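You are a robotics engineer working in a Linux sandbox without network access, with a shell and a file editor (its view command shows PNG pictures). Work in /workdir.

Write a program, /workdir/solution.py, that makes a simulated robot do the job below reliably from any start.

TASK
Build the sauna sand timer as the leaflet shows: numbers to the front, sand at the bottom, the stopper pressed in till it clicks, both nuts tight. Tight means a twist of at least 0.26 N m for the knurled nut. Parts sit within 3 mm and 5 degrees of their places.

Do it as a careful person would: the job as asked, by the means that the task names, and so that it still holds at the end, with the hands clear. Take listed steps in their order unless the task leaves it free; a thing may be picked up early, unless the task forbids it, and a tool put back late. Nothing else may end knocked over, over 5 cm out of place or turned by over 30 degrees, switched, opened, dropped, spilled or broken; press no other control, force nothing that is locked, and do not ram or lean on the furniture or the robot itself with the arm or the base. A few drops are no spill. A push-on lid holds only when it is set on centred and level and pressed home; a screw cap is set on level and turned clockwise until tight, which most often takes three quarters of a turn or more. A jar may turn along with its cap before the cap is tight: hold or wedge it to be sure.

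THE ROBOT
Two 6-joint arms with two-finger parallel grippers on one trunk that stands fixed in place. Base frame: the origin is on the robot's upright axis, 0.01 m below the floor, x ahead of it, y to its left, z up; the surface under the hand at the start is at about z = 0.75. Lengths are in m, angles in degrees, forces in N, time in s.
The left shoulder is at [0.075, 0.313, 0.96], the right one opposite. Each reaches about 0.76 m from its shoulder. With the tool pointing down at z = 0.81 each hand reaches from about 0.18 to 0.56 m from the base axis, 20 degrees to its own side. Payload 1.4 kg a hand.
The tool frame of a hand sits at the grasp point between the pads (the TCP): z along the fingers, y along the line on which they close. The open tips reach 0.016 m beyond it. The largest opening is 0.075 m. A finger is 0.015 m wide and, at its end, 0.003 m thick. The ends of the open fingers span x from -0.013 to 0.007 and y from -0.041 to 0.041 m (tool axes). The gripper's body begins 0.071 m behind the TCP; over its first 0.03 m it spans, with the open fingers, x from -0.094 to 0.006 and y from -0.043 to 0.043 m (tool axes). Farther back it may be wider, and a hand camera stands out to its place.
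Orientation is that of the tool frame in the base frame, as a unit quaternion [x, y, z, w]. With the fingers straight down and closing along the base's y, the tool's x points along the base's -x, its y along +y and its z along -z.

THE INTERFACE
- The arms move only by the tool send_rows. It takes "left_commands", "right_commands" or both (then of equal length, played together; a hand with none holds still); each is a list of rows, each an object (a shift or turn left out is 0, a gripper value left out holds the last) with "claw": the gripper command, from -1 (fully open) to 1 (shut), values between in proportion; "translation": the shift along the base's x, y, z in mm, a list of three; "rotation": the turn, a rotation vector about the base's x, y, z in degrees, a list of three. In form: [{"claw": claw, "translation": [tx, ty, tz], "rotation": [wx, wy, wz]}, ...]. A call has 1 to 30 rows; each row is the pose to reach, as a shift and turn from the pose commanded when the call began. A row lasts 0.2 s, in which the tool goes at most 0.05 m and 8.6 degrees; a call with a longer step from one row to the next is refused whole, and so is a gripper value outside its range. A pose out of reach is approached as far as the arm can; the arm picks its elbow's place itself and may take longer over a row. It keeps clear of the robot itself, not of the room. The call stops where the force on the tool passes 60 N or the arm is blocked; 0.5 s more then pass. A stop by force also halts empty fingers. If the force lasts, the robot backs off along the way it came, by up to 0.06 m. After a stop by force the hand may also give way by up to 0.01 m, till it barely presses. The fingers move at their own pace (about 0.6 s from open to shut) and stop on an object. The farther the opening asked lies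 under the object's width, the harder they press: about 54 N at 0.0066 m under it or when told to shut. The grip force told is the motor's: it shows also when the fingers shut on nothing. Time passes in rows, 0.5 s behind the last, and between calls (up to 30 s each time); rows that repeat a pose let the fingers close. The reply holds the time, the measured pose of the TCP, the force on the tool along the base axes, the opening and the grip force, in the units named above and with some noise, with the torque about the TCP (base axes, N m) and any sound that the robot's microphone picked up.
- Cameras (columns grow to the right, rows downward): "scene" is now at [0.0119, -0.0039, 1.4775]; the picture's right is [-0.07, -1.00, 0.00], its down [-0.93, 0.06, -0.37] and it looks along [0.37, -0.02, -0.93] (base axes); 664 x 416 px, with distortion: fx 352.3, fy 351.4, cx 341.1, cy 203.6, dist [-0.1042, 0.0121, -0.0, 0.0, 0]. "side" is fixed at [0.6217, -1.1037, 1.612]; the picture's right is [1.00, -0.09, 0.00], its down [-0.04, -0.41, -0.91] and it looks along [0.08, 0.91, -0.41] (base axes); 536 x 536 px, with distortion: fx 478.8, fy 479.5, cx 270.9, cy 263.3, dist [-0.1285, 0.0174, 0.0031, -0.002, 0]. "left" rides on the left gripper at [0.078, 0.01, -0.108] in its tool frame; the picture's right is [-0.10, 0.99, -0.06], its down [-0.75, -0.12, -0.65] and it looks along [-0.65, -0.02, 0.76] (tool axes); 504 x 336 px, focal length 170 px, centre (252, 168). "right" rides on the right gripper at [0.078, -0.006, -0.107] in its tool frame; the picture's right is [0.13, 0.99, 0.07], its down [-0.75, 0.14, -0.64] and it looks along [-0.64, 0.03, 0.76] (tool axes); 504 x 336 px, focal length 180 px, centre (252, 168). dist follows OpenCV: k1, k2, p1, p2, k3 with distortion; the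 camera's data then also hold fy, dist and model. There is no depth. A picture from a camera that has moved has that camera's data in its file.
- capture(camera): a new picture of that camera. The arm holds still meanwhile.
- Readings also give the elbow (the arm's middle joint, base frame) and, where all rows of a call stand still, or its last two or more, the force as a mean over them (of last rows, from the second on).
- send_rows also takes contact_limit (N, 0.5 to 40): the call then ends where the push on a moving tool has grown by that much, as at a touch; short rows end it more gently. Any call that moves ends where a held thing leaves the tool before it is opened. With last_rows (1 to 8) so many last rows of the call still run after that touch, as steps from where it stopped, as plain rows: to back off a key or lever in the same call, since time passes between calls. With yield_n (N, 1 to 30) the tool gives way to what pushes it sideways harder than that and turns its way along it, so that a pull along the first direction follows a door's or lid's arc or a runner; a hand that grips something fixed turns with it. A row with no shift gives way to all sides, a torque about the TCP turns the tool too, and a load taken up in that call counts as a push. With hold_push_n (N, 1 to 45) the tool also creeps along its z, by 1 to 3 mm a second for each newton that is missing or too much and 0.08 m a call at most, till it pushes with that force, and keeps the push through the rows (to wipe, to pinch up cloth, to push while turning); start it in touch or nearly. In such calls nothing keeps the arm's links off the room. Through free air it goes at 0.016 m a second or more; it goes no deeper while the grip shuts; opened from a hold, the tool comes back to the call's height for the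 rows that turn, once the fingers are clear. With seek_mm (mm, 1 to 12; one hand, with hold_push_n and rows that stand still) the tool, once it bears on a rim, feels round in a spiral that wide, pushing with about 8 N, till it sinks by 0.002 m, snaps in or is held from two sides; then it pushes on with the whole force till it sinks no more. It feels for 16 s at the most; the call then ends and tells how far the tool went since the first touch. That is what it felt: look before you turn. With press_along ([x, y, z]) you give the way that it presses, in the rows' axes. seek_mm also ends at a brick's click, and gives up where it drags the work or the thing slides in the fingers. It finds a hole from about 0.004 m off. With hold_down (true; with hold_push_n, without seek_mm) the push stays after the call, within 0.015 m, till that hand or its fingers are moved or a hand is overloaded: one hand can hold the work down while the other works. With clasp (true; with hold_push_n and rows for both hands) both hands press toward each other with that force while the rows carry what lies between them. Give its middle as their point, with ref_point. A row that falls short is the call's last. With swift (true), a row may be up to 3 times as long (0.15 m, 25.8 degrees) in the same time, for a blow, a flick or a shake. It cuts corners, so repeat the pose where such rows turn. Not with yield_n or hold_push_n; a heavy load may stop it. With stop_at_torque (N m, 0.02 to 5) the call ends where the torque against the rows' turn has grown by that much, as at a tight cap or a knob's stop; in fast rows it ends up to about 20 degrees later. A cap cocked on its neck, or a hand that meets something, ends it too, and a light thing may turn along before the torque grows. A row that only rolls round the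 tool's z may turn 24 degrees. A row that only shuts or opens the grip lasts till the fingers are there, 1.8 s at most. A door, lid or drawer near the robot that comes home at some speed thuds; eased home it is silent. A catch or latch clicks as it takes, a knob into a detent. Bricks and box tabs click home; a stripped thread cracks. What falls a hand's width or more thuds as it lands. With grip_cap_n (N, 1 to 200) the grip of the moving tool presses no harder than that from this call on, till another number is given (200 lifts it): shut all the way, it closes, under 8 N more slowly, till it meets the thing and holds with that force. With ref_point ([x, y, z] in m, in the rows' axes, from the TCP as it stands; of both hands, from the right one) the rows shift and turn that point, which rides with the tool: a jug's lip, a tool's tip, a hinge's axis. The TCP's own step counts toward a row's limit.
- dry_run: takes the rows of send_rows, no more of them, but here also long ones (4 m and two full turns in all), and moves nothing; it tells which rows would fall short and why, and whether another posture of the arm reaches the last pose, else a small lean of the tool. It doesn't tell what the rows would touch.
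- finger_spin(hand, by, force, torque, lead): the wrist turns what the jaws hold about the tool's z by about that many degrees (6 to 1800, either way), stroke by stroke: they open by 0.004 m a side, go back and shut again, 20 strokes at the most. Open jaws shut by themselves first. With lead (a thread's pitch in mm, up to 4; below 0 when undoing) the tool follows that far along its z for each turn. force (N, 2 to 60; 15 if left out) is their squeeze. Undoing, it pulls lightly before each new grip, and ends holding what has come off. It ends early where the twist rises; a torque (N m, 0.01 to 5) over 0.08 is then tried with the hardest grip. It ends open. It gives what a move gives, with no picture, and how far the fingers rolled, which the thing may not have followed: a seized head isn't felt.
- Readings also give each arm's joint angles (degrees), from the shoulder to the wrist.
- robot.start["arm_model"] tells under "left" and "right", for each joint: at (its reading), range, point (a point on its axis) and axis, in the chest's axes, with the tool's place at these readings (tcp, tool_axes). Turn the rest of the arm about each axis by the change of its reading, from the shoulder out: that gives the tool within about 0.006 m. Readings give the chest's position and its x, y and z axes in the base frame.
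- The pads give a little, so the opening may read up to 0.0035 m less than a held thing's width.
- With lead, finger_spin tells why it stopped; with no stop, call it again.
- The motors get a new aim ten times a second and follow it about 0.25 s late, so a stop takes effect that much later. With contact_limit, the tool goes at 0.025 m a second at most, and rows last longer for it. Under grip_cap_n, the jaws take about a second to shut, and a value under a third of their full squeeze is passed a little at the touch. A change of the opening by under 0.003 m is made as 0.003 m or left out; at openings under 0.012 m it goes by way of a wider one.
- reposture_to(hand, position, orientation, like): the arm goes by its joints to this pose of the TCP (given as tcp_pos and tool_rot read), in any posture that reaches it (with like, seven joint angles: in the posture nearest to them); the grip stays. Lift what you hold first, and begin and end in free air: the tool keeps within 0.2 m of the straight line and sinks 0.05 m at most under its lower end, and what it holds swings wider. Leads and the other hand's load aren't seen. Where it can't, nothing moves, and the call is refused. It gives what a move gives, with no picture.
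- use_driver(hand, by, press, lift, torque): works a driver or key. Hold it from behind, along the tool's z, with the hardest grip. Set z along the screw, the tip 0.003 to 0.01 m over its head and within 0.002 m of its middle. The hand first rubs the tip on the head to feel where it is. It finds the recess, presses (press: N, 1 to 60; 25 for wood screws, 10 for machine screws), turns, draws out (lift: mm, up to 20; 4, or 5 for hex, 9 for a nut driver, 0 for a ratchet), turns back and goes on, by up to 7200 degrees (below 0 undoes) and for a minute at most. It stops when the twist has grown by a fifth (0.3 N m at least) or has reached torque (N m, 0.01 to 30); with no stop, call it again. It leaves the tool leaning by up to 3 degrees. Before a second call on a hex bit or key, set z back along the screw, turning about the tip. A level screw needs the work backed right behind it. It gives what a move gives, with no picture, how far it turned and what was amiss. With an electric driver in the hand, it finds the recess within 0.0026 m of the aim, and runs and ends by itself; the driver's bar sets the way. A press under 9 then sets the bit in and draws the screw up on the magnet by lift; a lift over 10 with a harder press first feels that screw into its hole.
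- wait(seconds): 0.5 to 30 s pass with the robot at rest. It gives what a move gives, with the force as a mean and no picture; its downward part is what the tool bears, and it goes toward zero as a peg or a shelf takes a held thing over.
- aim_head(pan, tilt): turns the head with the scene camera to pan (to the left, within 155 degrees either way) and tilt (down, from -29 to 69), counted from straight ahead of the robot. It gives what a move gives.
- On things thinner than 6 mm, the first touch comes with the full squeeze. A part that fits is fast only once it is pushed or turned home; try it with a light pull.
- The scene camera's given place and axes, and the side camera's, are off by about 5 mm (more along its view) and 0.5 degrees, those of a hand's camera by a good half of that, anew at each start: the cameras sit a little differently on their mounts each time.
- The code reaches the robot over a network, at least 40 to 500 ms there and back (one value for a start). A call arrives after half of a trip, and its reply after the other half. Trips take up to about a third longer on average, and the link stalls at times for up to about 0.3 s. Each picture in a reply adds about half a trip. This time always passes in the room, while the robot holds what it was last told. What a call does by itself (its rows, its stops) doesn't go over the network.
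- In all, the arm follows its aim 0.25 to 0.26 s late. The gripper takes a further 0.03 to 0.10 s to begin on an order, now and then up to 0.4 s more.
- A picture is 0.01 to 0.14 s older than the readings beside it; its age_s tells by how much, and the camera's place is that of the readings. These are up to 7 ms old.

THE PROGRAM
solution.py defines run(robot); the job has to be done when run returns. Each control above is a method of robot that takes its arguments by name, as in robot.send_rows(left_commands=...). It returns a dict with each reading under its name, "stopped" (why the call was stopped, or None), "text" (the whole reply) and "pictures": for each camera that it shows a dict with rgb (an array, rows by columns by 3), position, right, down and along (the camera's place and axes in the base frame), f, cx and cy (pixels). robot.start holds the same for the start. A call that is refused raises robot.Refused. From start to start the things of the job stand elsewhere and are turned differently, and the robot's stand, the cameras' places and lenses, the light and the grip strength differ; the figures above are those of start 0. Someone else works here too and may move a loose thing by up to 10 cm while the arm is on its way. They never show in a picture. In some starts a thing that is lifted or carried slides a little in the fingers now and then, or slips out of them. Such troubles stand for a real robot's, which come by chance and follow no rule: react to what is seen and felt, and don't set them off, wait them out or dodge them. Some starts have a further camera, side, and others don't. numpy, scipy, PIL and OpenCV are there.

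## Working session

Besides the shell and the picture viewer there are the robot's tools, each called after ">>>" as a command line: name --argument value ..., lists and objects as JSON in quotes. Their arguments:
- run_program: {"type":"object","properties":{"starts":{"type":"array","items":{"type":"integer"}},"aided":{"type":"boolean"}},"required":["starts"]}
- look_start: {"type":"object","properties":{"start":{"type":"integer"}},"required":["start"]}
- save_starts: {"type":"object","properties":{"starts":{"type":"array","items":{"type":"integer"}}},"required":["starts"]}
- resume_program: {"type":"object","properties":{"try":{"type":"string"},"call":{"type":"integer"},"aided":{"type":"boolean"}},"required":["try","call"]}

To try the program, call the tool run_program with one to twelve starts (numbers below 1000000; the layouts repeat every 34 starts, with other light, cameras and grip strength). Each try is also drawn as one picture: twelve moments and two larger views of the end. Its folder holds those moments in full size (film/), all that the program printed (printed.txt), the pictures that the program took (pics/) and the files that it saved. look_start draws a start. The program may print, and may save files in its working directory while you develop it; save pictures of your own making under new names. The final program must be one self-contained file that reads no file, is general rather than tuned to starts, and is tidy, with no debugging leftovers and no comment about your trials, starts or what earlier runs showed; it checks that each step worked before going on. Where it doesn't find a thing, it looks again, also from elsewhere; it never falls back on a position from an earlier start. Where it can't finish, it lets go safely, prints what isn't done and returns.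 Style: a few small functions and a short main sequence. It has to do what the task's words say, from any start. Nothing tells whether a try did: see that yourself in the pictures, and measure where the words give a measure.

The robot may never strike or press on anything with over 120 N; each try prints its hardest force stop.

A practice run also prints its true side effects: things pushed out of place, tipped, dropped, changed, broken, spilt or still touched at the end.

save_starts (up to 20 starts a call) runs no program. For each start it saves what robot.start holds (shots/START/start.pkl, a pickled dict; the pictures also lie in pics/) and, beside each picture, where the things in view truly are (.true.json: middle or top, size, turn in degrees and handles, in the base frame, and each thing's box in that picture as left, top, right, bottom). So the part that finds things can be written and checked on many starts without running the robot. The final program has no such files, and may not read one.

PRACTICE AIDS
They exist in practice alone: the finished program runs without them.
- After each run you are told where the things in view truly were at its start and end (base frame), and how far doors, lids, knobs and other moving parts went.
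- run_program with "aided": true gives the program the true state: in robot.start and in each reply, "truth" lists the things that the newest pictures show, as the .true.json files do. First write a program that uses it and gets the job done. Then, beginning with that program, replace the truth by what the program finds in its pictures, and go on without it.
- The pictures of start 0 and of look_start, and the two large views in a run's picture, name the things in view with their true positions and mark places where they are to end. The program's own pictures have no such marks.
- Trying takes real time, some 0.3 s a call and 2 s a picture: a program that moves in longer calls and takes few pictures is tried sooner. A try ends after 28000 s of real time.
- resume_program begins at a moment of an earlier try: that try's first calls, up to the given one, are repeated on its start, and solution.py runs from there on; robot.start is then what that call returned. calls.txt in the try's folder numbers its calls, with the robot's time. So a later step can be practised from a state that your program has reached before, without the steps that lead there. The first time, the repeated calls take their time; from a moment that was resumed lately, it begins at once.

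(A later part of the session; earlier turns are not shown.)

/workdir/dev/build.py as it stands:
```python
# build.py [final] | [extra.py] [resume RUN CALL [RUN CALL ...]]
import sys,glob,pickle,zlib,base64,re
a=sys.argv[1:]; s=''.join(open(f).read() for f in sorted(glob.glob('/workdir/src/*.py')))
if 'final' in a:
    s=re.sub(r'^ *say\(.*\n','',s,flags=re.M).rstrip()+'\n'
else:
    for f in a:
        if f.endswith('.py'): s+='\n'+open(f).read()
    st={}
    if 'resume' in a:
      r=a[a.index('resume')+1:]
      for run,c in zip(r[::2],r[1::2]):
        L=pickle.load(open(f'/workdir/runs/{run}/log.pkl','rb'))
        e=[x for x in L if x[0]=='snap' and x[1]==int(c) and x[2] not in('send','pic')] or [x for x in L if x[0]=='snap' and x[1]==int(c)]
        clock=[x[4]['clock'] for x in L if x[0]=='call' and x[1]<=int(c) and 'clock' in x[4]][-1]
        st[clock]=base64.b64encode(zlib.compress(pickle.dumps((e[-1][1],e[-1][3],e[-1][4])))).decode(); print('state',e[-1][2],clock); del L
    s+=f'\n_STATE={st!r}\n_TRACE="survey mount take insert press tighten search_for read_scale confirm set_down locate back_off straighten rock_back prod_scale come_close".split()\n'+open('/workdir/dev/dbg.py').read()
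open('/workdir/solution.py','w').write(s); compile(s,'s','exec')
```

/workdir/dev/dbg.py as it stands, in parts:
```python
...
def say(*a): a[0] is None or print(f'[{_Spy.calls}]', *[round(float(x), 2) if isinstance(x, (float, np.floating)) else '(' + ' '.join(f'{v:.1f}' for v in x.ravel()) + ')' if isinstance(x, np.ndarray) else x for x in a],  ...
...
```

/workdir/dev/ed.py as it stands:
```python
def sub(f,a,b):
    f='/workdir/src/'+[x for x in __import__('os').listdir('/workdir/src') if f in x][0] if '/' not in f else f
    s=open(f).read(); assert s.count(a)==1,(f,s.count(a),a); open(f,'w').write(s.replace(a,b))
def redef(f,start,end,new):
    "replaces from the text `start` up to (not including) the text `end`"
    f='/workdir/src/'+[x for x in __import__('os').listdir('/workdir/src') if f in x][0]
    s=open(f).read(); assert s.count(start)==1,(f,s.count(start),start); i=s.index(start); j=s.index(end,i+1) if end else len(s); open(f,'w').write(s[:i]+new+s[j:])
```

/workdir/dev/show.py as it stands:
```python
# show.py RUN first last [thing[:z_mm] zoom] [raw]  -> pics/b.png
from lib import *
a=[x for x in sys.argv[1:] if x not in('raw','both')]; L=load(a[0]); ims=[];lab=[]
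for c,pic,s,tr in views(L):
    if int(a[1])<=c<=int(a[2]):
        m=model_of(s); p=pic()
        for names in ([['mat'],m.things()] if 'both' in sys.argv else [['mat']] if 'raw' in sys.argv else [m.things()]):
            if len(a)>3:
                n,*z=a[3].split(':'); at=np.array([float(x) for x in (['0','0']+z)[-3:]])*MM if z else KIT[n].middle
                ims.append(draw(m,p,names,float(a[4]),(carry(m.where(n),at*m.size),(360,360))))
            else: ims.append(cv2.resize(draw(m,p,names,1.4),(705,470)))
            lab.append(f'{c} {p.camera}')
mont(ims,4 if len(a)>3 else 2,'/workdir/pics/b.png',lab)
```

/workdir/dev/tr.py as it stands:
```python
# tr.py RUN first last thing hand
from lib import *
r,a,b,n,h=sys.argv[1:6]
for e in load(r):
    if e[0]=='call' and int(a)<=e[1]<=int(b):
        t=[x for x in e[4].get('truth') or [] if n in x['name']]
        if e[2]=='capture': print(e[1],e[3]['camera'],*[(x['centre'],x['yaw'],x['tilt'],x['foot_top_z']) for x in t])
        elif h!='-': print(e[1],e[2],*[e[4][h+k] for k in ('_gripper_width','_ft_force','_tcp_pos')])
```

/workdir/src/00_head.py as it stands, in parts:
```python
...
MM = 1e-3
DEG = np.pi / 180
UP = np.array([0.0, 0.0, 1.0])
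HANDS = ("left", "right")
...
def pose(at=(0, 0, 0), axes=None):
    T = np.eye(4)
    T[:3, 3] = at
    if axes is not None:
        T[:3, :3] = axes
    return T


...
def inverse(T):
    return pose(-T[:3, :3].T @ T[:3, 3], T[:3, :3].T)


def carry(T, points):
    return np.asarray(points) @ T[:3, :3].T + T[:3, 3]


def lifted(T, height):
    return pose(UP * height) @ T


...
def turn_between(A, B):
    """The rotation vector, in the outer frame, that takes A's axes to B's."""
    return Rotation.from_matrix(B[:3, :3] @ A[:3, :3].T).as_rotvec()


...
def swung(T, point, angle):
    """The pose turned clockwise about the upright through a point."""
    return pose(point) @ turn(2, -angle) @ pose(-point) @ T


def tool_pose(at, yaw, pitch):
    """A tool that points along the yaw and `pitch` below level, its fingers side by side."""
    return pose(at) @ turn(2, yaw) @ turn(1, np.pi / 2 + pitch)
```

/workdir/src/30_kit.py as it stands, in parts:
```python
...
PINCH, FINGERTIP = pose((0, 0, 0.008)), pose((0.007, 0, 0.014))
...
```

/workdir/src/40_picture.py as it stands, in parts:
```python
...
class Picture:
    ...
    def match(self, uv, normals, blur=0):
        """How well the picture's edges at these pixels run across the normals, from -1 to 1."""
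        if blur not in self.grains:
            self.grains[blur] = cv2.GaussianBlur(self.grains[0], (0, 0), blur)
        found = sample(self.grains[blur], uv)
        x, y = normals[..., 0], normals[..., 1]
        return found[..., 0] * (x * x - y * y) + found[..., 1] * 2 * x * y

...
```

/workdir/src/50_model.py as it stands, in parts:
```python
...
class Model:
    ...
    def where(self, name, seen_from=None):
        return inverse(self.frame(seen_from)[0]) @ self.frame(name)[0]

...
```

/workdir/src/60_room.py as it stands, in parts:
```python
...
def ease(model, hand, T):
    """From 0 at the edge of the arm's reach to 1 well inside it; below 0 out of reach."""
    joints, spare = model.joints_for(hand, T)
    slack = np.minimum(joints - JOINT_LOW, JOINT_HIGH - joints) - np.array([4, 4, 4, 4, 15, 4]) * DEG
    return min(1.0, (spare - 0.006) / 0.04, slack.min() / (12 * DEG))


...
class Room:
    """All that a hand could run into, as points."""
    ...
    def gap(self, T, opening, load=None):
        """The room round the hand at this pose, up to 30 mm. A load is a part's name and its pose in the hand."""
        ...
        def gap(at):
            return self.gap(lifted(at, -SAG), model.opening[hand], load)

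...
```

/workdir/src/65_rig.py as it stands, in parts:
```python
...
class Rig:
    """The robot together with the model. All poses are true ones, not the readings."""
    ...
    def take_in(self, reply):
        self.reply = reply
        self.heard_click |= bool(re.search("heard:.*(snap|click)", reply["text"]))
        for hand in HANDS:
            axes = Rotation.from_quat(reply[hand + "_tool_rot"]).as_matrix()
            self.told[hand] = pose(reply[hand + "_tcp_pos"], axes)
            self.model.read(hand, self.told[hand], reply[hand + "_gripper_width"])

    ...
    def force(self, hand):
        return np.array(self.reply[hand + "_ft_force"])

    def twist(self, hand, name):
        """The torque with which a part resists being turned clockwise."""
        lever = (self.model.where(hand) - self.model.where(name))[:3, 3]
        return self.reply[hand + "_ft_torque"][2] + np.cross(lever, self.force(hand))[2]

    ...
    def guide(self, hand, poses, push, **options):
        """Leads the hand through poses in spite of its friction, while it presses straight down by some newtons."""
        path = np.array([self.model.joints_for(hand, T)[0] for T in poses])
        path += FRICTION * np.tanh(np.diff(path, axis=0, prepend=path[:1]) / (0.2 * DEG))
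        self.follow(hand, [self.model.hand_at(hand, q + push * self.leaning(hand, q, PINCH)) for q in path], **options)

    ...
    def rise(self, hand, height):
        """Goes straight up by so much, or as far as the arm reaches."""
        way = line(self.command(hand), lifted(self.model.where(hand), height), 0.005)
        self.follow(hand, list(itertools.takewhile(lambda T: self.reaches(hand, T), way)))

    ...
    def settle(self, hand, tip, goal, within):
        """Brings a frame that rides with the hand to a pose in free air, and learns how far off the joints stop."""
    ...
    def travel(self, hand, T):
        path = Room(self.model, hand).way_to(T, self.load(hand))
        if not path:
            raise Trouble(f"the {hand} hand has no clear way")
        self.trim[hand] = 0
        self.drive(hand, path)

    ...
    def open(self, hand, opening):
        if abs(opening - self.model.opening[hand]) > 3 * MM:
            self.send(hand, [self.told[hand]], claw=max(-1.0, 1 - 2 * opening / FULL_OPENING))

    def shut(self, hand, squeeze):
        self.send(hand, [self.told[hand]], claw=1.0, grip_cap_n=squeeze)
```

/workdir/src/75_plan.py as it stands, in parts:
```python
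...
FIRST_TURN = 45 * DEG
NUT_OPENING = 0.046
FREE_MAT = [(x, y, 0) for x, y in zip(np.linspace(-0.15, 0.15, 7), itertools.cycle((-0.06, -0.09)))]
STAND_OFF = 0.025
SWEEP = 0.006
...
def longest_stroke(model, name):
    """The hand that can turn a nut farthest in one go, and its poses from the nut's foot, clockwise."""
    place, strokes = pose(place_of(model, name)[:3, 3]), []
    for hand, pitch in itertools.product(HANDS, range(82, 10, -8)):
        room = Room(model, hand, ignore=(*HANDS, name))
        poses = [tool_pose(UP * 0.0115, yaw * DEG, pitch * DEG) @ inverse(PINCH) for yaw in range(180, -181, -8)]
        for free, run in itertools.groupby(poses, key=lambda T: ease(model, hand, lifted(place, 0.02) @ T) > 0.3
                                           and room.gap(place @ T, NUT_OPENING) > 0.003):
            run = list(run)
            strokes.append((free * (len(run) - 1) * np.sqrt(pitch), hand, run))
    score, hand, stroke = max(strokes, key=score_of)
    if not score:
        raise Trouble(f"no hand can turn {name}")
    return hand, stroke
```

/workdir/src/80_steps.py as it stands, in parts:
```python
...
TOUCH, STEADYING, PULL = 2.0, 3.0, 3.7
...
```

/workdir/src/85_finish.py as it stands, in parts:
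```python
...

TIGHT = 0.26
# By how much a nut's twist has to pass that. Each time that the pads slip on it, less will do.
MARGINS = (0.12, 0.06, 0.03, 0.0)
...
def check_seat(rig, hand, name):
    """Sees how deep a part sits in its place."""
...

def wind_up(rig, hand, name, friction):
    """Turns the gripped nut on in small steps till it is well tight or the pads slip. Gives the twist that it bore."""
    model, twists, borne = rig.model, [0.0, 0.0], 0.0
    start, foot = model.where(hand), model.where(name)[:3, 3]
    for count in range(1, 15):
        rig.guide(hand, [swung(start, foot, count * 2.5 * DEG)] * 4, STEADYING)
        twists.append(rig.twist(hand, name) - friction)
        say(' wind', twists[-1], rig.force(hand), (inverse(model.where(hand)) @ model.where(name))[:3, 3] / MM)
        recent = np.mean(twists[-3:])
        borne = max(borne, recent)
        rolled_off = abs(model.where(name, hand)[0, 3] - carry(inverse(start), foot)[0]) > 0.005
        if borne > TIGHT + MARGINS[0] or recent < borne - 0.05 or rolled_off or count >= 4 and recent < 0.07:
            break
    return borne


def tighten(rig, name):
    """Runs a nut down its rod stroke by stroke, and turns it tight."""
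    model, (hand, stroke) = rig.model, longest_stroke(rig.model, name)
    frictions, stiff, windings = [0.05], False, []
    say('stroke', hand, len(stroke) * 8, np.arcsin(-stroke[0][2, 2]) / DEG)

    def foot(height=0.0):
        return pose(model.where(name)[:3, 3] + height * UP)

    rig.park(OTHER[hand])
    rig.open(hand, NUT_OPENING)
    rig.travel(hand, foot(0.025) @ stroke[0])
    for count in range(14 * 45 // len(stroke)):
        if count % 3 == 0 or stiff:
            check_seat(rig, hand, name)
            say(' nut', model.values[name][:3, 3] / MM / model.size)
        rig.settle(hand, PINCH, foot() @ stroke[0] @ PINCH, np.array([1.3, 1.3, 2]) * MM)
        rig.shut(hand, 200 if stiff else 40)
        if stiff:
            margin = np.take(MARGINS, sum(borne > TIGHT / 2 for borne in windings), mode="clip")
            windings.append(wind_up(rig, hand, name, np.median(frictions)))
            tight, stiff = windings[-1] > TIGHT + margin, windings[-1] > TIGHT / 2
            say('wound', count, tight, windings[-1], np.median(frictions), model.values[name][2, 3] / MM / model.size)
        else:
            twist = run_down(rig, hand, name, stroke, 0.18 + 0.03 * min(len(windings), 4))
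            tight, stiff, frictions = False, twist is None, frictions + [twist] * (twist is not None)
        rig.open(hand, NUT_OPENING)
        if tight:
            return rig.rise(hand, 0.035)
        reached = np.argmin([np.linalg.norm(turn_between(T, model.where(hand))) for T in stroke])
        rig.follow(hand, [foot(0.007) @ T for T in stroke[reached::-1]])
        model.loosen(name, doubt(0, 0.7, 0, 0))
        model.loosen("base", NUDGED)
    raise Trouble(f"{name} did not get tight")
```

```bash
cd /workdir/dev; cat > x8.py <<'EOF'
MINUTES = 30
def run(robot):
    rig = Rig(robot); model = rig.model; name = 'nut 1'; hand = 'left'
    def yaw():
        p = robot.capture(camera=hand); at = model.where(name)[:3, 3]
        t = min((t for t in p['truth'] if 'nut' in t['name']), key=lambda t: np.linalg.norm(t['centre'] - at)); return t['yaw']
    for pitch, depth, h, step, rows, n in ((42, 8, 9, 5, 1, 8), (42, 8, 9, 5, 2, 4), (42, 8, 9, 7, 3, 2), (42, 8, 9, 7, 6, 1), (42, 11, 7, 5, 1, 8), (58, 8, 11.5, 5, 1, 8)):
        foot = pose(model.where(name)[:3, 3]); room = Room(model, hand, ignore=(*HANDS, name)); P = pose((0, 0, depth * MM))
        poses = [tool_pose(UP * h * MM, y * DEG, pitch * DEG) @ inverse(P) for y in range(180, -181, -5)]
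        runs = [list(r) for ok, r in itertools.groupby(poses, key=lambda T: ease(model, hand, lifted(foot, 0.02) @ T) > 0.1 and room.gap(foot @ T, NUT_OPENING) > 0.0) if ok]
        stroke = max(runs, key=len, default=[])
        say('TRY', pitch, depth, h, step, rows, len(stroke))
        if len(stroke) < 9: continue
        T = stroke[(len(stroke) - 9) // 2]
        try:
            rig.travel(hand, lifted(foot, 0.03) @ T); check_seat(rig, hand, name); foot = pose(model.where(name)[:3, 3])
            rig.settle(hand, P, foot @ T @ P, 1.3 * MM); y0 = yaw()
            rig.shut(hand, 200); start, f = model.where(hand), model.where(name)[:3, 3]; tw = []; ws = []; an = []
            for count in range(n):
                rig.guide(hand, [swung(start, f, (count * rows + i + 1) * step * DEG) for i in range(rows)], 3)
                tw.append(rig.twist(hand, name) - 0.07); ws.append(model.opening[hand] / MM); an.append(-turn_between(start, model.where(hand))[2] / DEG)
                if tw[-1] > 0.65: break
            rig.take_in(robot.wait(seconds=1))
            say('RES', ' '.join(f'{t * 100:4.0f}' for t in tw), 'rest', rig.twist(hand, name) - 0.07, y0, yaw()); say('RES', ' '.join(f'{t:4.1f}' for t in ws)); say('RES', ' '.join(f'{t:4.1f}' for t in an))
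        except Trouble as e: say('RES', e)
        rig.open(hand, NUT_OPENING); rig.rise(hand, 0.035)
EOF
export OMP_NUM_THREADS=1 OPENBLAS_NUM_THREADS=1; python build.py x8.py resume 051_start39 624; python tr.py 051_start39 540 630 nut - | cut -c1-160; echo;  python tr.py 051_start38 660 700 nut - | cut -c1-160
```

```text
state mount nut 2 1444.4
556 left ([0.559, 0.02, 0.821], -88.0, 6, [0.769, 0.872]) ([0.457, -0.214, 0.77], 128.0, 0, [0.762, 0.779]) ([0.53, 0.073, 0.905], -43.0, 0, [0.896, 0.914])
571 left ([0.558, 0.02, 0.821], -88.0, 6, [0.769, 0.872]) ([0.457, -0.214, 0.77], 128.0, 0, [0.762, 0.779]) ([0.53, 0.073, 0.905], 99.0, 0, [0.896, 0.913])
586 left ([0.558, 0.02, 0.821], -89.0, 6, [0.769, 0.872]) ([0.457, -0.214, 0.77], 128.0, 0, [0.762, 0.779]) ([0.53, 0.073, 0.905], 98.0, 0, [0.896, 0.913])
600 left ([0.558, 0.02, 0.821], -89.0, 6, [0.769, 0.872]) ([0.457, -0.214, 0.77], 128.0, 0, [0.762, 0.779]) ([0.53, 0.073, 0.905], 96.0, 0, [0.896, 0.913])
612 left ([0.558, 0.02, 0.821], -89.0, 6, [0.769, 0.872]) ([0.457, -0.214, 0.77], 128.0, 0, [0.762, 0.779]) ([0.53, 0.073, 0.905], 95.0, 0, [0.896, 0.913])
628 scene ([0.558, 0.02, 0.821], -89.0, 6, [0.769, 0.872]) ([0.457, -0.214, 0.77], 128.0, 0, [0.762, 0.779]) ([0.53, 0.073, 0.905], 94.0, 0, [0.896, 0.913])

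675 left ([0.568, 0.034, 0.808], -86.0, 6, [0.759, 0.857]) ([0.539, 0.084, 0.888], 148.0, 0, [0.88, 0.897]) ([0.49, -0.272, 0.76], 74.0, 0, [0.752, 0.769])
682 left ([0.568, 0.034, 0.808], -86.0, 6, [0.759, 0.857]) ([0.539, 0.084, 0.888], 105.0, 0, [0.88, 0.897]) ([0.49, -0.272, 0.76], 74.0, 0, [0.752, 0.769])
695 scene ([0.568, 0.034, 0.808], -86.0, 6, [0.759, 0.857]) ([0.539, 0.084, 0.888], 94.0, 0, [0.88, 0.897]) ([0.49, -0.272, 0.76], 74.0, 0, [0.752, 0.769])
699 right ([0.568, 0.034, 0.808], -86.0, 6, [0.759, 0.857]) ([0.539, 0.084, 0.888], 94.0, 0, [0.88, 0.897]) ([0.49, -0.272, 0.76], 74.0, 0, [0.752, 0.769])
```

>>> resume_program --try "051_start39" --call 624 --aided true

```text
start 39: the program ran to its end; ended at 1587 s after 91 calls; force stops 0; side effects: none; picture: runs/054_start39/film.png
truly, at the start (base frame, m): minute scale middle [0.58, 0.311, 0.815], turned 92.0 degrees; sand glass middle [0.583, 0.205, 0.82], turned -49.0 degrees; spindle middle [0.444, 0.297, 0.81], turned -104.0 degrees; spindle middle [0.462, 0.174, 0.81], turned -155.0 degrees; timer crossbar middle [0.607, -0.2, 0.775], turned 145.0 degrees; timer washer middle [0.51, -0.216, 0.772], turned 82.0 degrees; timer washer middle [0.512, -0.284, 0.772], turned -80.0 degrees; rubber stopper middle [0.461, -0.068, 0.773], turned -64.0 degrees; knurled nut middle [0.457, -0.214, 0.77], turned 128.0 degrees; knurled nut middle [0.46, -0.279, 0.77], turned 32.0 degrees
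truly, at the end (base frame, m): minute scale middle [0.558, 0.02, 0.821], turned -89.0 degrees; sand glass middle [0.532, 0.019, 0.826], turned -73.0 degrees; spindle middle [0.531, 0.074, 0.829], turned -141.0 degrees; spindle middle [0.533, -0.035, 0.829], turned -172.0 degrees; timer crossbar middle [0.532, 0.019, 0.885], turned -89.0 degrees; timer washer middle [0.53, 0.073, 0.894], turned 120.0 degrees; timer washer middle [0.533, -0.035, 0.894], turned -59.0 degrees; rubber stopper middle [0.532, 0.02, 0.895], turned -80.0 degrees; knurled nut middle [0.457, -0.214, 0.77], turned 128.0 degrees; knurled nut middle [0.53, 0.073, 0.904], turned 88.0 degrees; timer base middle [0.535, 0.019, 0.833], turned -89.0 degrees; sand timer kit board middle [0.503, 0.018, 0.77], turned -88.0 degrees; timer leaflet middle [0.814, 0.142, 0.883], turned -81.0 degrees
```

```bash
cd /workdir/dev; grep 'TRY\|RES\|TEXT\|Error' $(ls -d ../runs/*_start39 | tail -1)/log.txt
```

```text
[624] TRY 42 8 9 5 1 30
[640] RES   46   49   43   35   20   24   31   32 rest 0.23 94.0 93.0
[640] RES 23.7 24.0 24.3 24.3 24.0 23.7 23.7 23.7
[640] RES  2.4  7.4 12.5 17.7 23.2 28.1 32.7 37.3
[642] TRY 42 8 9 5 2 30
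[654] RES   47   28   22   34 rest 0.25 93.0 92.0
[654] RES 24.0 24.3 23.7 23.7
[654] RES  7.6 18.2 28.7 37.9
[656] TRY 42 8 9 7 3 30
[666] RES   35   21 rest 0.19 92.0 91.0
[666] RES 24.3 23.7
[666] RES 18.8 40.1
[668] TRY 42 8 9 7 6 30
[677] RES   32 rest 0.21 91.0 91.0
[677] RES 23.7
[677] RES 39.7
[679] TRY 42 11 7 5 1 30
[695] RES   41   50   48   38   20   19   25   37 rest 0.24 91.0 90.0
[695] RES 24.0 24.0 24.0 24.3 24.0 24.0 23.7 23.7
[695] RES  2.5  6.9 12.0 17.4 22.7 28.1 32.9 37.5
[697] TRY 58 8 11.5 5 1 26
[713] RES   32   46   48   45   36   24   15   27 rest 0.2 90.0 88.0
[713] RES 23.7 23.7 24.0 24.3 24.3 24.0 23.7 23.7
[713] RES  2.6  6.8 11.5 17.1 22.1 27.9 33.0 37.3
```

```bash
cd /workdir/dev; export OMP_NUM_THREADS=1 OPENBLAS_NUM_THREADS=1; cat > /tmp/e.py <<'EOF'
from ed import *
redef('finish','def wind_up(','def tighten(','''def wind_up(rig, hand, name, friction):
    """Turns the gripped nut on in small steps till it is well tight. Gives the twist that it bore."""
    model, twists, borne = rig.model, [0.0], 0.0
    start, foot = model.where(hand), model.where(name)[:3, 3]
    for count in range(1, 10):
        rig.guide(hand, [swung(start, foot, count * 5 * DEG)], STEADYING)
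        twists.append(rig.twist(hand, name) - friction)
        say(' wind', twists[-1], rig.force(hand), (inverse(model.where(hand)) @ model.where(name))[:3, 3] / MM)
        borne = max(borne, np.mean(twists[-2:]))
        rolled_off = abs(model.where(name, hand)[0, 3] - carry(inverse(start), foot)[0]) > 0.005
        if borne > TIGHT + MARGINS[0] or rolled_off or count >= 4 and borne < 0.07:
            break
    return borne


''')
sub('finish','''            tight, stiff, frictions = False, twist is None, frictions + [twist] * (twist is not None)
''','''            tight, stiff = False, twist is None or count > (NUT_TURNS + 1.5) * per_turn
            frictions += [] if stiff else [twist]
''')
sub('finish','''    frictions, stiff, windings = [0.05], False, []
''','''    frictions, stiff, windings, per_turn = [0.05], False, [], 360 / STROKE_STEP / (len(stroke) - 1)
''')
sub('finish','for count in range(14 * 45 // len(stroke)):','for count in range(int(2 * NUT_TURNS * per_turn)):')
sub('finish','TIGHT = 0.26\n','NUT_TURNS = 7\nTIGHT = 0.26\n')
sub('plan','NUT_OPENING = 0.046\n','NUT_OPENING = 0.046\nSTROKE_STEP = 8\n')
sub('plan','''        poses = [tool_pose(UP * 0.0115, yaw * DEG, pitch * DEG) @ inverse(PINCH) for yaw in range(180, -181, -8)]''',
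'''        poses = [tool_pose(UP * 0.0115, yaw * DEG, pitch * DEG) @ inverse(PINCH)
                 for yaw in range(180, -181, -STROKE_STEP)]''')
EOF
PYTHONPATH=. python /tmp/e.py
grep '^\[9[0-6][0-9]\]\|^\[89[0-9]\]' ../runs/051_start39/log.txt | grep 'lean\|prod ' | cut -c1-150 | sed -n '1,8p;22,60p'; sed -i 's/if int(a\[1\])<=c<=int(a\[2\]):/if (str(c) in a[1].split(",") if "," in a[1] else int(a[1])<=c<=int(a[2])):/' show.py; python show.py 051_start39 904,916,940,955,958,961 0 scale 1.3 both
```

```text
[896] leans 5.7:68 5.6:68 1.2:48 0.1:35 -1.5:34 -5.0:19 -6.6:10
[896] lean 4.43 0.79
[896] prod 0.75 right (-0.9 0.2 -0.3) (31.6 8.2 56.9)
[904] leans 5.5:7 5.2:7 2.0:0 0.3:3 0.2:7 -2.5:8 -6.6:1
[904] lean -2.3 0.28
[909] leans 5.7:44 5.7:44 5.5:44 -1.9:21 -2.0:22 -3.3:6 -4.4:5
[909] lean 4.64 0.7
[909] prod 0.76 right (-0.9 0.2 -0.3) (31.6 8.2 56.9)
[943] leans 5.5:23 5.5:23 5.3:23 -1.9:10 -2.3:10 -2.7:11 -6.9:11
[943] lean 4.69 0.89
[944]  prod 8.0 (0.4 8.7 -5.2) (1.6 1.5 -0.9)
[946] leans 6.4:20 6.1:20 5.1:22 0.1:-1 -1.3:1 -5.9:12 -5.9:12
[946] lean 4.59 0.83
[947]  prod 4.5 (0.1 5.3 -0.5) (2.3 0.6 -0.4)
[949] leans 7.5:15 5.3:22 5.3:22 1.0:3 -0.1:1 -4.3:-2 -6.5:3
[949] lean 4.7 0.78
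[950]  prod 2.0 (-0.4 2.4 0.3) (2.2 -0.5 -0.2)
[952] leans 6.5:10 3.4:23 3.3:23 3.3:23 -0.9:3 -4.7:2 -5.4:3
[952] lean 2.88 0.8
[953]  prod 0.5 (0.1 1.0 1.4) (1.7 -0.4 -0.5)
[955] leans 6.7:9 2.4:24 2.4:24 2.2:24 1.9:23 -4.8:4 -5.2:5
[955] lean 2.04 0.81
[956]  prod -1.0 (-0.4 -1.0 0.4) (2.8 0.2 -0.6)
[958] leans 7.2:4 6.9:4 2.6:5 0.5:5 -4.1:32 -4.3:33 -4.3:34
[958] lean -4.11 0.77
[961] leans 4.1:10 3.9:10 3.8:10 0.5:5 -4.6:26 -4.6:26 -4.6:26
[961] lean -4.03 0.77
[965] leans 7.3:13 3.1:20 2.2:22 -0.4:33 -0.9:37 -4.4:51 -4.3:51
[965] lean -4.53 0.65
```

View /workdir/pics/b.png

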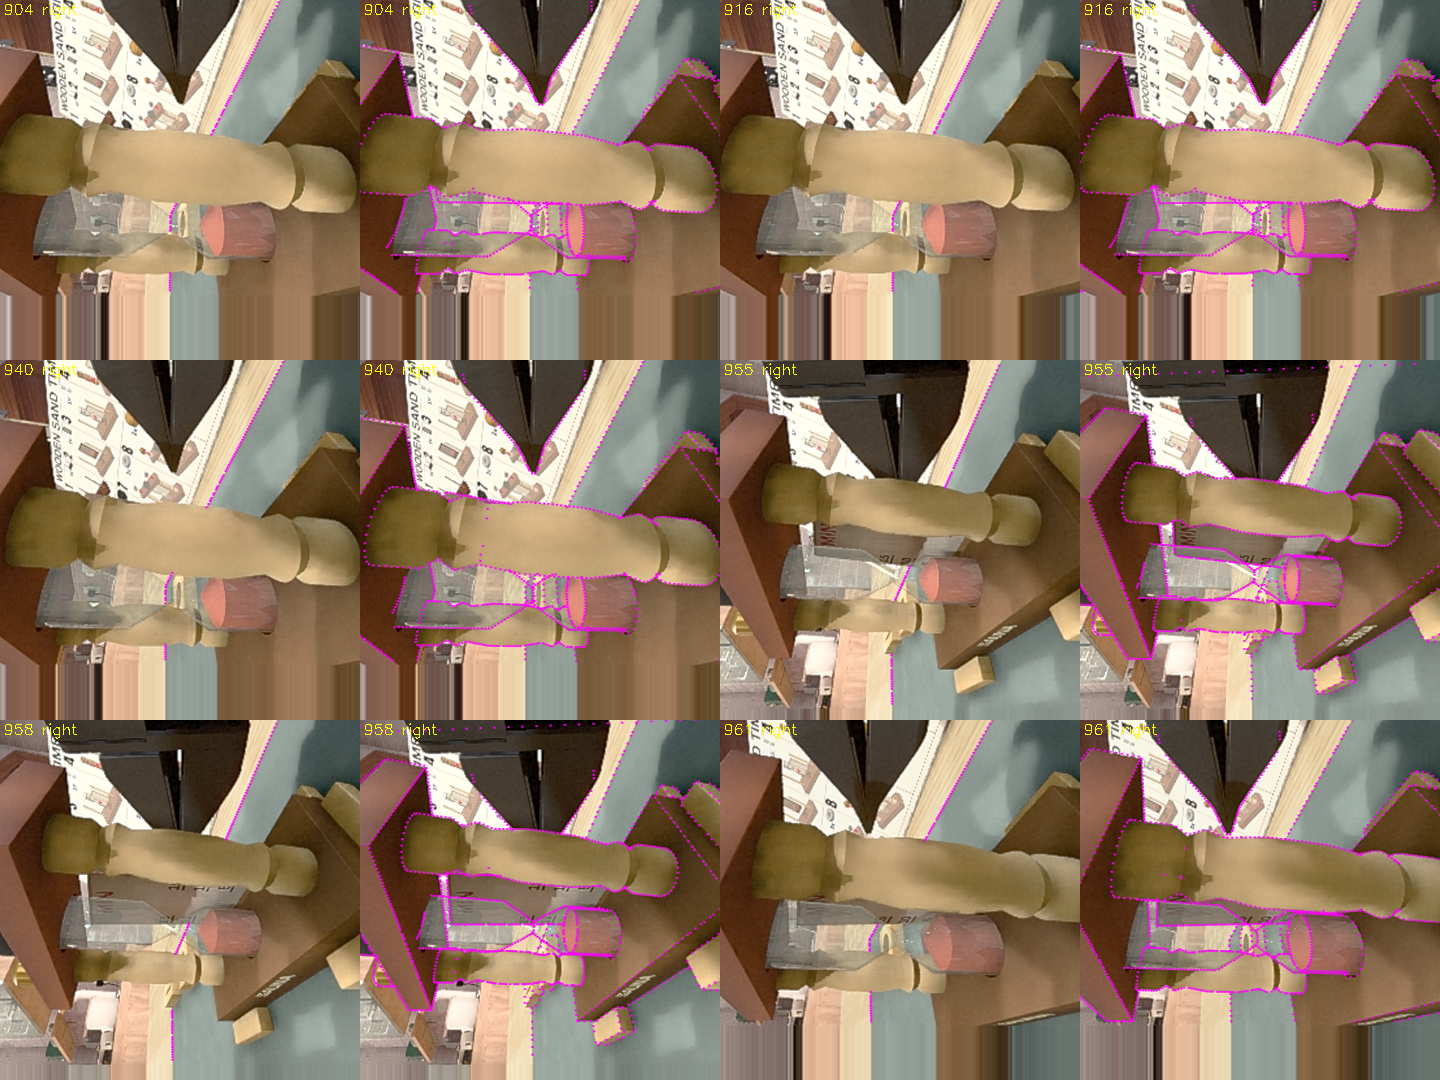

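```bash
cd /workdir/dev; export OMP_NUM_THREADS=1 OPENBLAS_NUM_THREADS=1; grep '^\[3[6-9][0-9]\]' ../runs/051_start38/log.txt | grep -v 'confirm\|trial' | cut -c1-130 | head -32; python tr.py 051_start38 372 390 stopper - ; grep '^\[2[5-8][0-9]\]' ../runs/051_start39/log.txt | grep -v 'confirm\|trial' | cut -c1-130 | head -40;  python show.py 051_start38 374 388 stopper 2.5 both
```

```text
[364] sight stopper 0.77 0.78 27.65 27.74
[365]    settle (3.0 -3.4 8.9) (-0.7 -1.5 -0.0) (-0.2 0.8 -0.4 1.1 -0.5 0.2)
[366]    settle (1.5 -1.3 3.7) (-0.1 -0.3 -0.1) (-0.2 0.9 -0.1 0.9 -0.6 0.3)
[368] TRUE scale [0.562, 0.034, 0.809] 3
[368] sight stopper 0.75 0.74 27.68 27.51
[370]    settle (5.1 -2.0 6.6) (-0.2 -1.2 0.3) (-0.2 1.0 0.2 1.1 -1.0 0.4)
[371]    settle (-3.4 1.6 -4.0) (0.1 0.7 -0.3) (-0.2 1.0 -0.2 1.2 -0.7 0.4)
[372]    settle (-3.3 2.9 -3.4) (0.5 1.1 0.2) (-0.1 1.0 -0.2 0.5 -0.5 0.2)
[373]    settle (-1.8 1.4 -1.9) (0.2 0.7 -0.3) (-0.1 0.9 -0.2 0.1 -0.2 0.3)
[374] width 31.51 29.0 21.8
[377] TRUE scale [0.568, 0.034, 0.808] 6
[377] held (-1.4 0.7 -0.5) (-0.0 0.2 -0.0) at (90.3 -57.2 -94.0)
[377] sight stopper 0.53 0.35 15.18 8.77
[377] spin 0.99
[377] > insert stopper
[379] view 2.86
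[381]    settle (0.4 0.5 -0.9) (0.1 0.0 -0.1) (0.0 -0.1 0.1 -0.0 0.0 0.1)
[384] held (-0.5 0.9 -1.6) (0.0 0.3 -0.1) at (-1.9 -1.0 16.0)
[384] sight stopper 0.46 0.48 24.74 25.8
[385]    settle (-0.6 -0.0 -0.1) (-0.2 -0.1 -0.1) (0.0 0.0 -0.3 0.3 0.1 0.1)
[388] held (-0.2 0.8 -0.8) (-0.2 -1.1 0.1) at (0.1 -0.8 9.9)
[388] sight stopper 0.29 0.32 15.99 15.9
[388] sight stopper 0.29 0.32 15.99 16.53
[388] ! insert stopper the stopper has turned in the fingers
[388] ! mount stopper the stopper has turned in the fingers
[388] > back_off
[391] > mount stopper 22.0 min
[391] spin 0.99
[391] > set_down stopper
[391] spot (50.0 -60.0 0.0) -30.0 (-0.0 -0.0 1.0)
[395] held (-1.2 0.9 -0.7) (-0.1 0.2 0.1) at (50.5 -83.4 -78.6)
[395] sight stopper 0.57 0.39 19.01 12.23
377 left ([0.492, -0.061, 0.786], -61.0, 2, [0.775, 0.797])
383 left ([0.541, 0.034, 0.896], -72.0, 0, [0.885, 0.906])
384 right ([0.541, 0.034, 0.896], -72.0, 0, [0.885, 0.906])
387 left ([0.541, 0.033, 0.89], -72.0, 1, [0.88, 0.901])
388 right ([0.541, 0.033, 0.89], -72.0, 1, [0.88, 0.901])
[251] held (-0.6 -1.1 -0.2) (0.0 -0.2 -0.7) at (0.0 0.1 30.0)
[251] sight crossbar 0.71 0.71 179.29 179.15
[252] tap (0.0 0.0 0.0) (-0.2 0.6 -2.0) (-0.2 0.0 -0.2) (-0.5 0.6 -0.3)
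[253]    lower (-0.2 0.6 19.8) 6.97 (0.3 -0.3 0.0)
[254]    lower (-0.1 0.6 16.0) 6.17 (-1.0 -0.3 0.3)
[255]    lower (0.9 1.0 12.7) 11.75 (-0.5 -0.6 3.9)
[255] STUCK 12.7 (-0.5 -0.6 3.9)
[257]    lower (0.1 0.4 16.1) 0.82 (-0.4 -0.2 0.2)
[258]    lower (0.2 0.5 15.7) 3.41 (0.5 -0.4 -0.2)
[259]    lower (0.5 0.5 13.4) 4.12 (-0.2 0.3 -0.7)
[260]    lower (4.2 1.5 13.7) 12.87 (-0.3 -1.4 3.9)
[260] STUCK 13.7 (-0.3 -1.4 3.9)
[262]    lower (0.2 1.1 14.0) -3.09 (1.7 0.5 2.6)
[262] STUCK 13.95 (1.7 0.5 2.6)
[264]    lower (0.4 0.1 13.7) -3.44 (1.6 0.2 1.3)
[265]    lower (0.6 0.2 13.3) -0.85 (1.3 0.0 3.2)
[265] STUCK 13.33 (1.3 0.0 3.2)
[267]    lower (0.2 -0.2 14.9) -1.48 (-1.8 -0.4 -1.2)
[268]    lower (0.4 -0.1 15.0) 1.62 (-0.5 -0.1 -0.3)
[269]    lower (0.9 0.2 14.8) 4.31 (-0.1 0.0 0.9)
[270]    lower (1.5 0.4 13.2) 5.68 (-0.3 -1.3 1.7)
[270] STUCK 13.23 (-0.3 -1.3 1.7)
[272]    lower (-0.9 -0.6 13.5) -3.09 (1.8 0.2 0.1)
[273]    lower (-0.8 -0.2 13.2) -0.45 (1.7 0.4 1.1)
[274]    lower (-0.6 -0.2 12.8) 2.15 (1.9 0.4 0.4)
[275]    lower (-0.7 0.0 10.8) 3.02 (2.1 0.5 0.4)
[276]    lower (-0.8 -0.2 5.1) 6.16 (2.4 0.5 0.1)
[277]    lower (-0.9 -0.4 2.5) 8.75 (1.1 0.9 0.2)
[278]    lower (-0.9 -0.5 0.2) 8.95 (0.2 -0.1 0.1)
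[283] sight crossbar 0.74 0.73 233.81 232.89
[283] placed True (0.7 -3.4 120.2) (0.1 -0.6) base (-0.4 32.3 -0.0)
[283] > mount stopper 16.5 min
[288] > take stopper
[288] grip stopper left 0.9 0.9 32.95 54.0
```

View /workdir/pics/b.png

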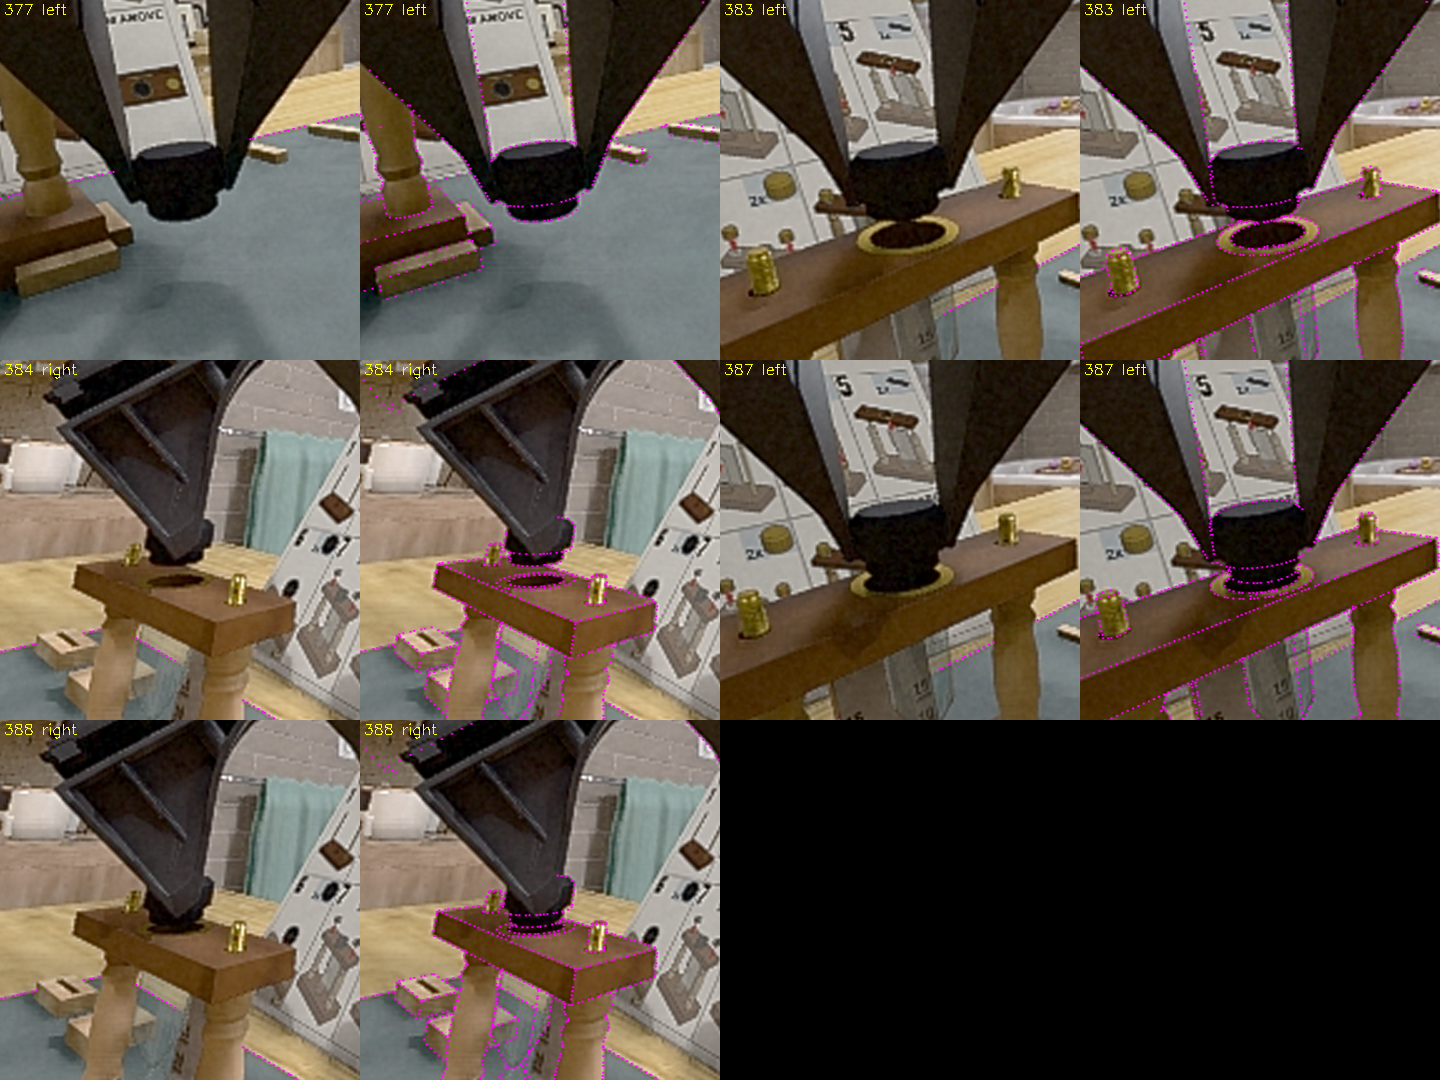

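```bash
cd /workdir/dev; cat > sights.py <<'EOF'
import glob,re,collections,sys,numpy as np
D=collections.defaultdict(list)
for f in sorted(glob.glob('/workdir/runs/0*/log.txt')):
    if int(f.split('/')[3][:3])<int(sys.argv[1]) or '050_' in f: continue
    ls=[l.split('] ',1)[-1].strip() for l in open(f)]; ctx=''
    for i,l in enumerate(ls):
        if re.match('> (take|insert|set_down|press|tighten|read_scale)',l): ctx=l.split()[1]
        if l.startswith('sight'):
            w=l.split(); v=max(float(w[-4]),float(w[-3])) if 'SHIFTED' in ls[i+1] else float(w[-4])
            D[w[1],'held' if ls[i-1].startswith(('held','sight')) else ctx].append(v)
for k,v in sorted(D.items()): print(k,len(v),sorted(v)[:4],np.nanmedian(v))
EOF
python sights.py 45
```

```text
('crossbar', 'held') 56 [0.17, 0.19, 0.19, 0.21] 0.7
('crossbar', 'insert') 9 [0.69, 0.71, 0.73, 0.73] 0.73
('crossbar', 'set_down') 6 [0.72, 0.76, 0.82, 0.85] 0.835
('crossbar', 'take') 55 [0.71, 0.74, 0.74, 0.75] 0.82
('glass', 'held') 32 [0.34, 0.4, 0.45, 0.46] 0.535
('glass', 'insert') 10 [0.37, 0.42, 0.43, 0.47] 0.47
('glass', 'take') 26 [0.3, 0.35, 0.43, 0.43] 0.53
('nut', '') 13 [0.53, 0.56, 0.56, 0.65] 0.66
('nut', 'held') 44 [0.54, 0.54, 0.56, 0.58] 0.665
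('nut', 'insert') 14 [0.56, 0.61, 0.62, 0.64] 0.685
('nut', 'take') 34 [0.7, 0.73, 0.76, 0.77] 0.84
('nut', 'tighten') 93 [0.64, 0.66, 0.66, 0.66] 0.77
('scale', 'held') 58 [0.49, 0.51, 0.56, 0.56] 0.72
('scale', 'insert') 9 [0.55, 0.64, 0.67, 0.68] 0.7
('scale', 'read_scale') 23 [-0.14, 0.42, 0.42, 0.57] 0.68
('scale', 'set_down') 9 [0.64, 0.71, 0.75, 0.79] 0.81
('scale', 'take') 42 [0.34, 0.53, 0.55, 0.55] 0.71
('spindle', 'held') 58 [0.53, 0.53, 0.53, 0.53] 0.635
('spindle', 'insert') 18 [0.57, 0.6, 0.62, 0.63] 0.655
('spindle', 'take') 56 [-0.03, 0.02, 0.02, 0.03] 0.75
('stopper', 'held') 32 [0.29, 0.29, 0.35, 0.36] 0.52
('stopper', 'insert') 8 [0.68, 0.72, 0.77, 0.77] 0.785
('stopper', 'press') 6 [0.78, 0.84, 0.85, 0.88] 0.865
('stopper', 'set_down') 1 [0.78] 0.78
('stopper', 'take') 28 [0.66, 0.69, 0.71, 0.71] 0.795
('washer', 'held') 48 [0.41, 0.42, 0.44, 0.45] 0.585
('washer', 'insert') 16 [0.56, 0.57, 0.59, 0.59] 0.65
('washer', 'take') 36 [0.69, 0.69, 0.7, 0.71] 0.815
```

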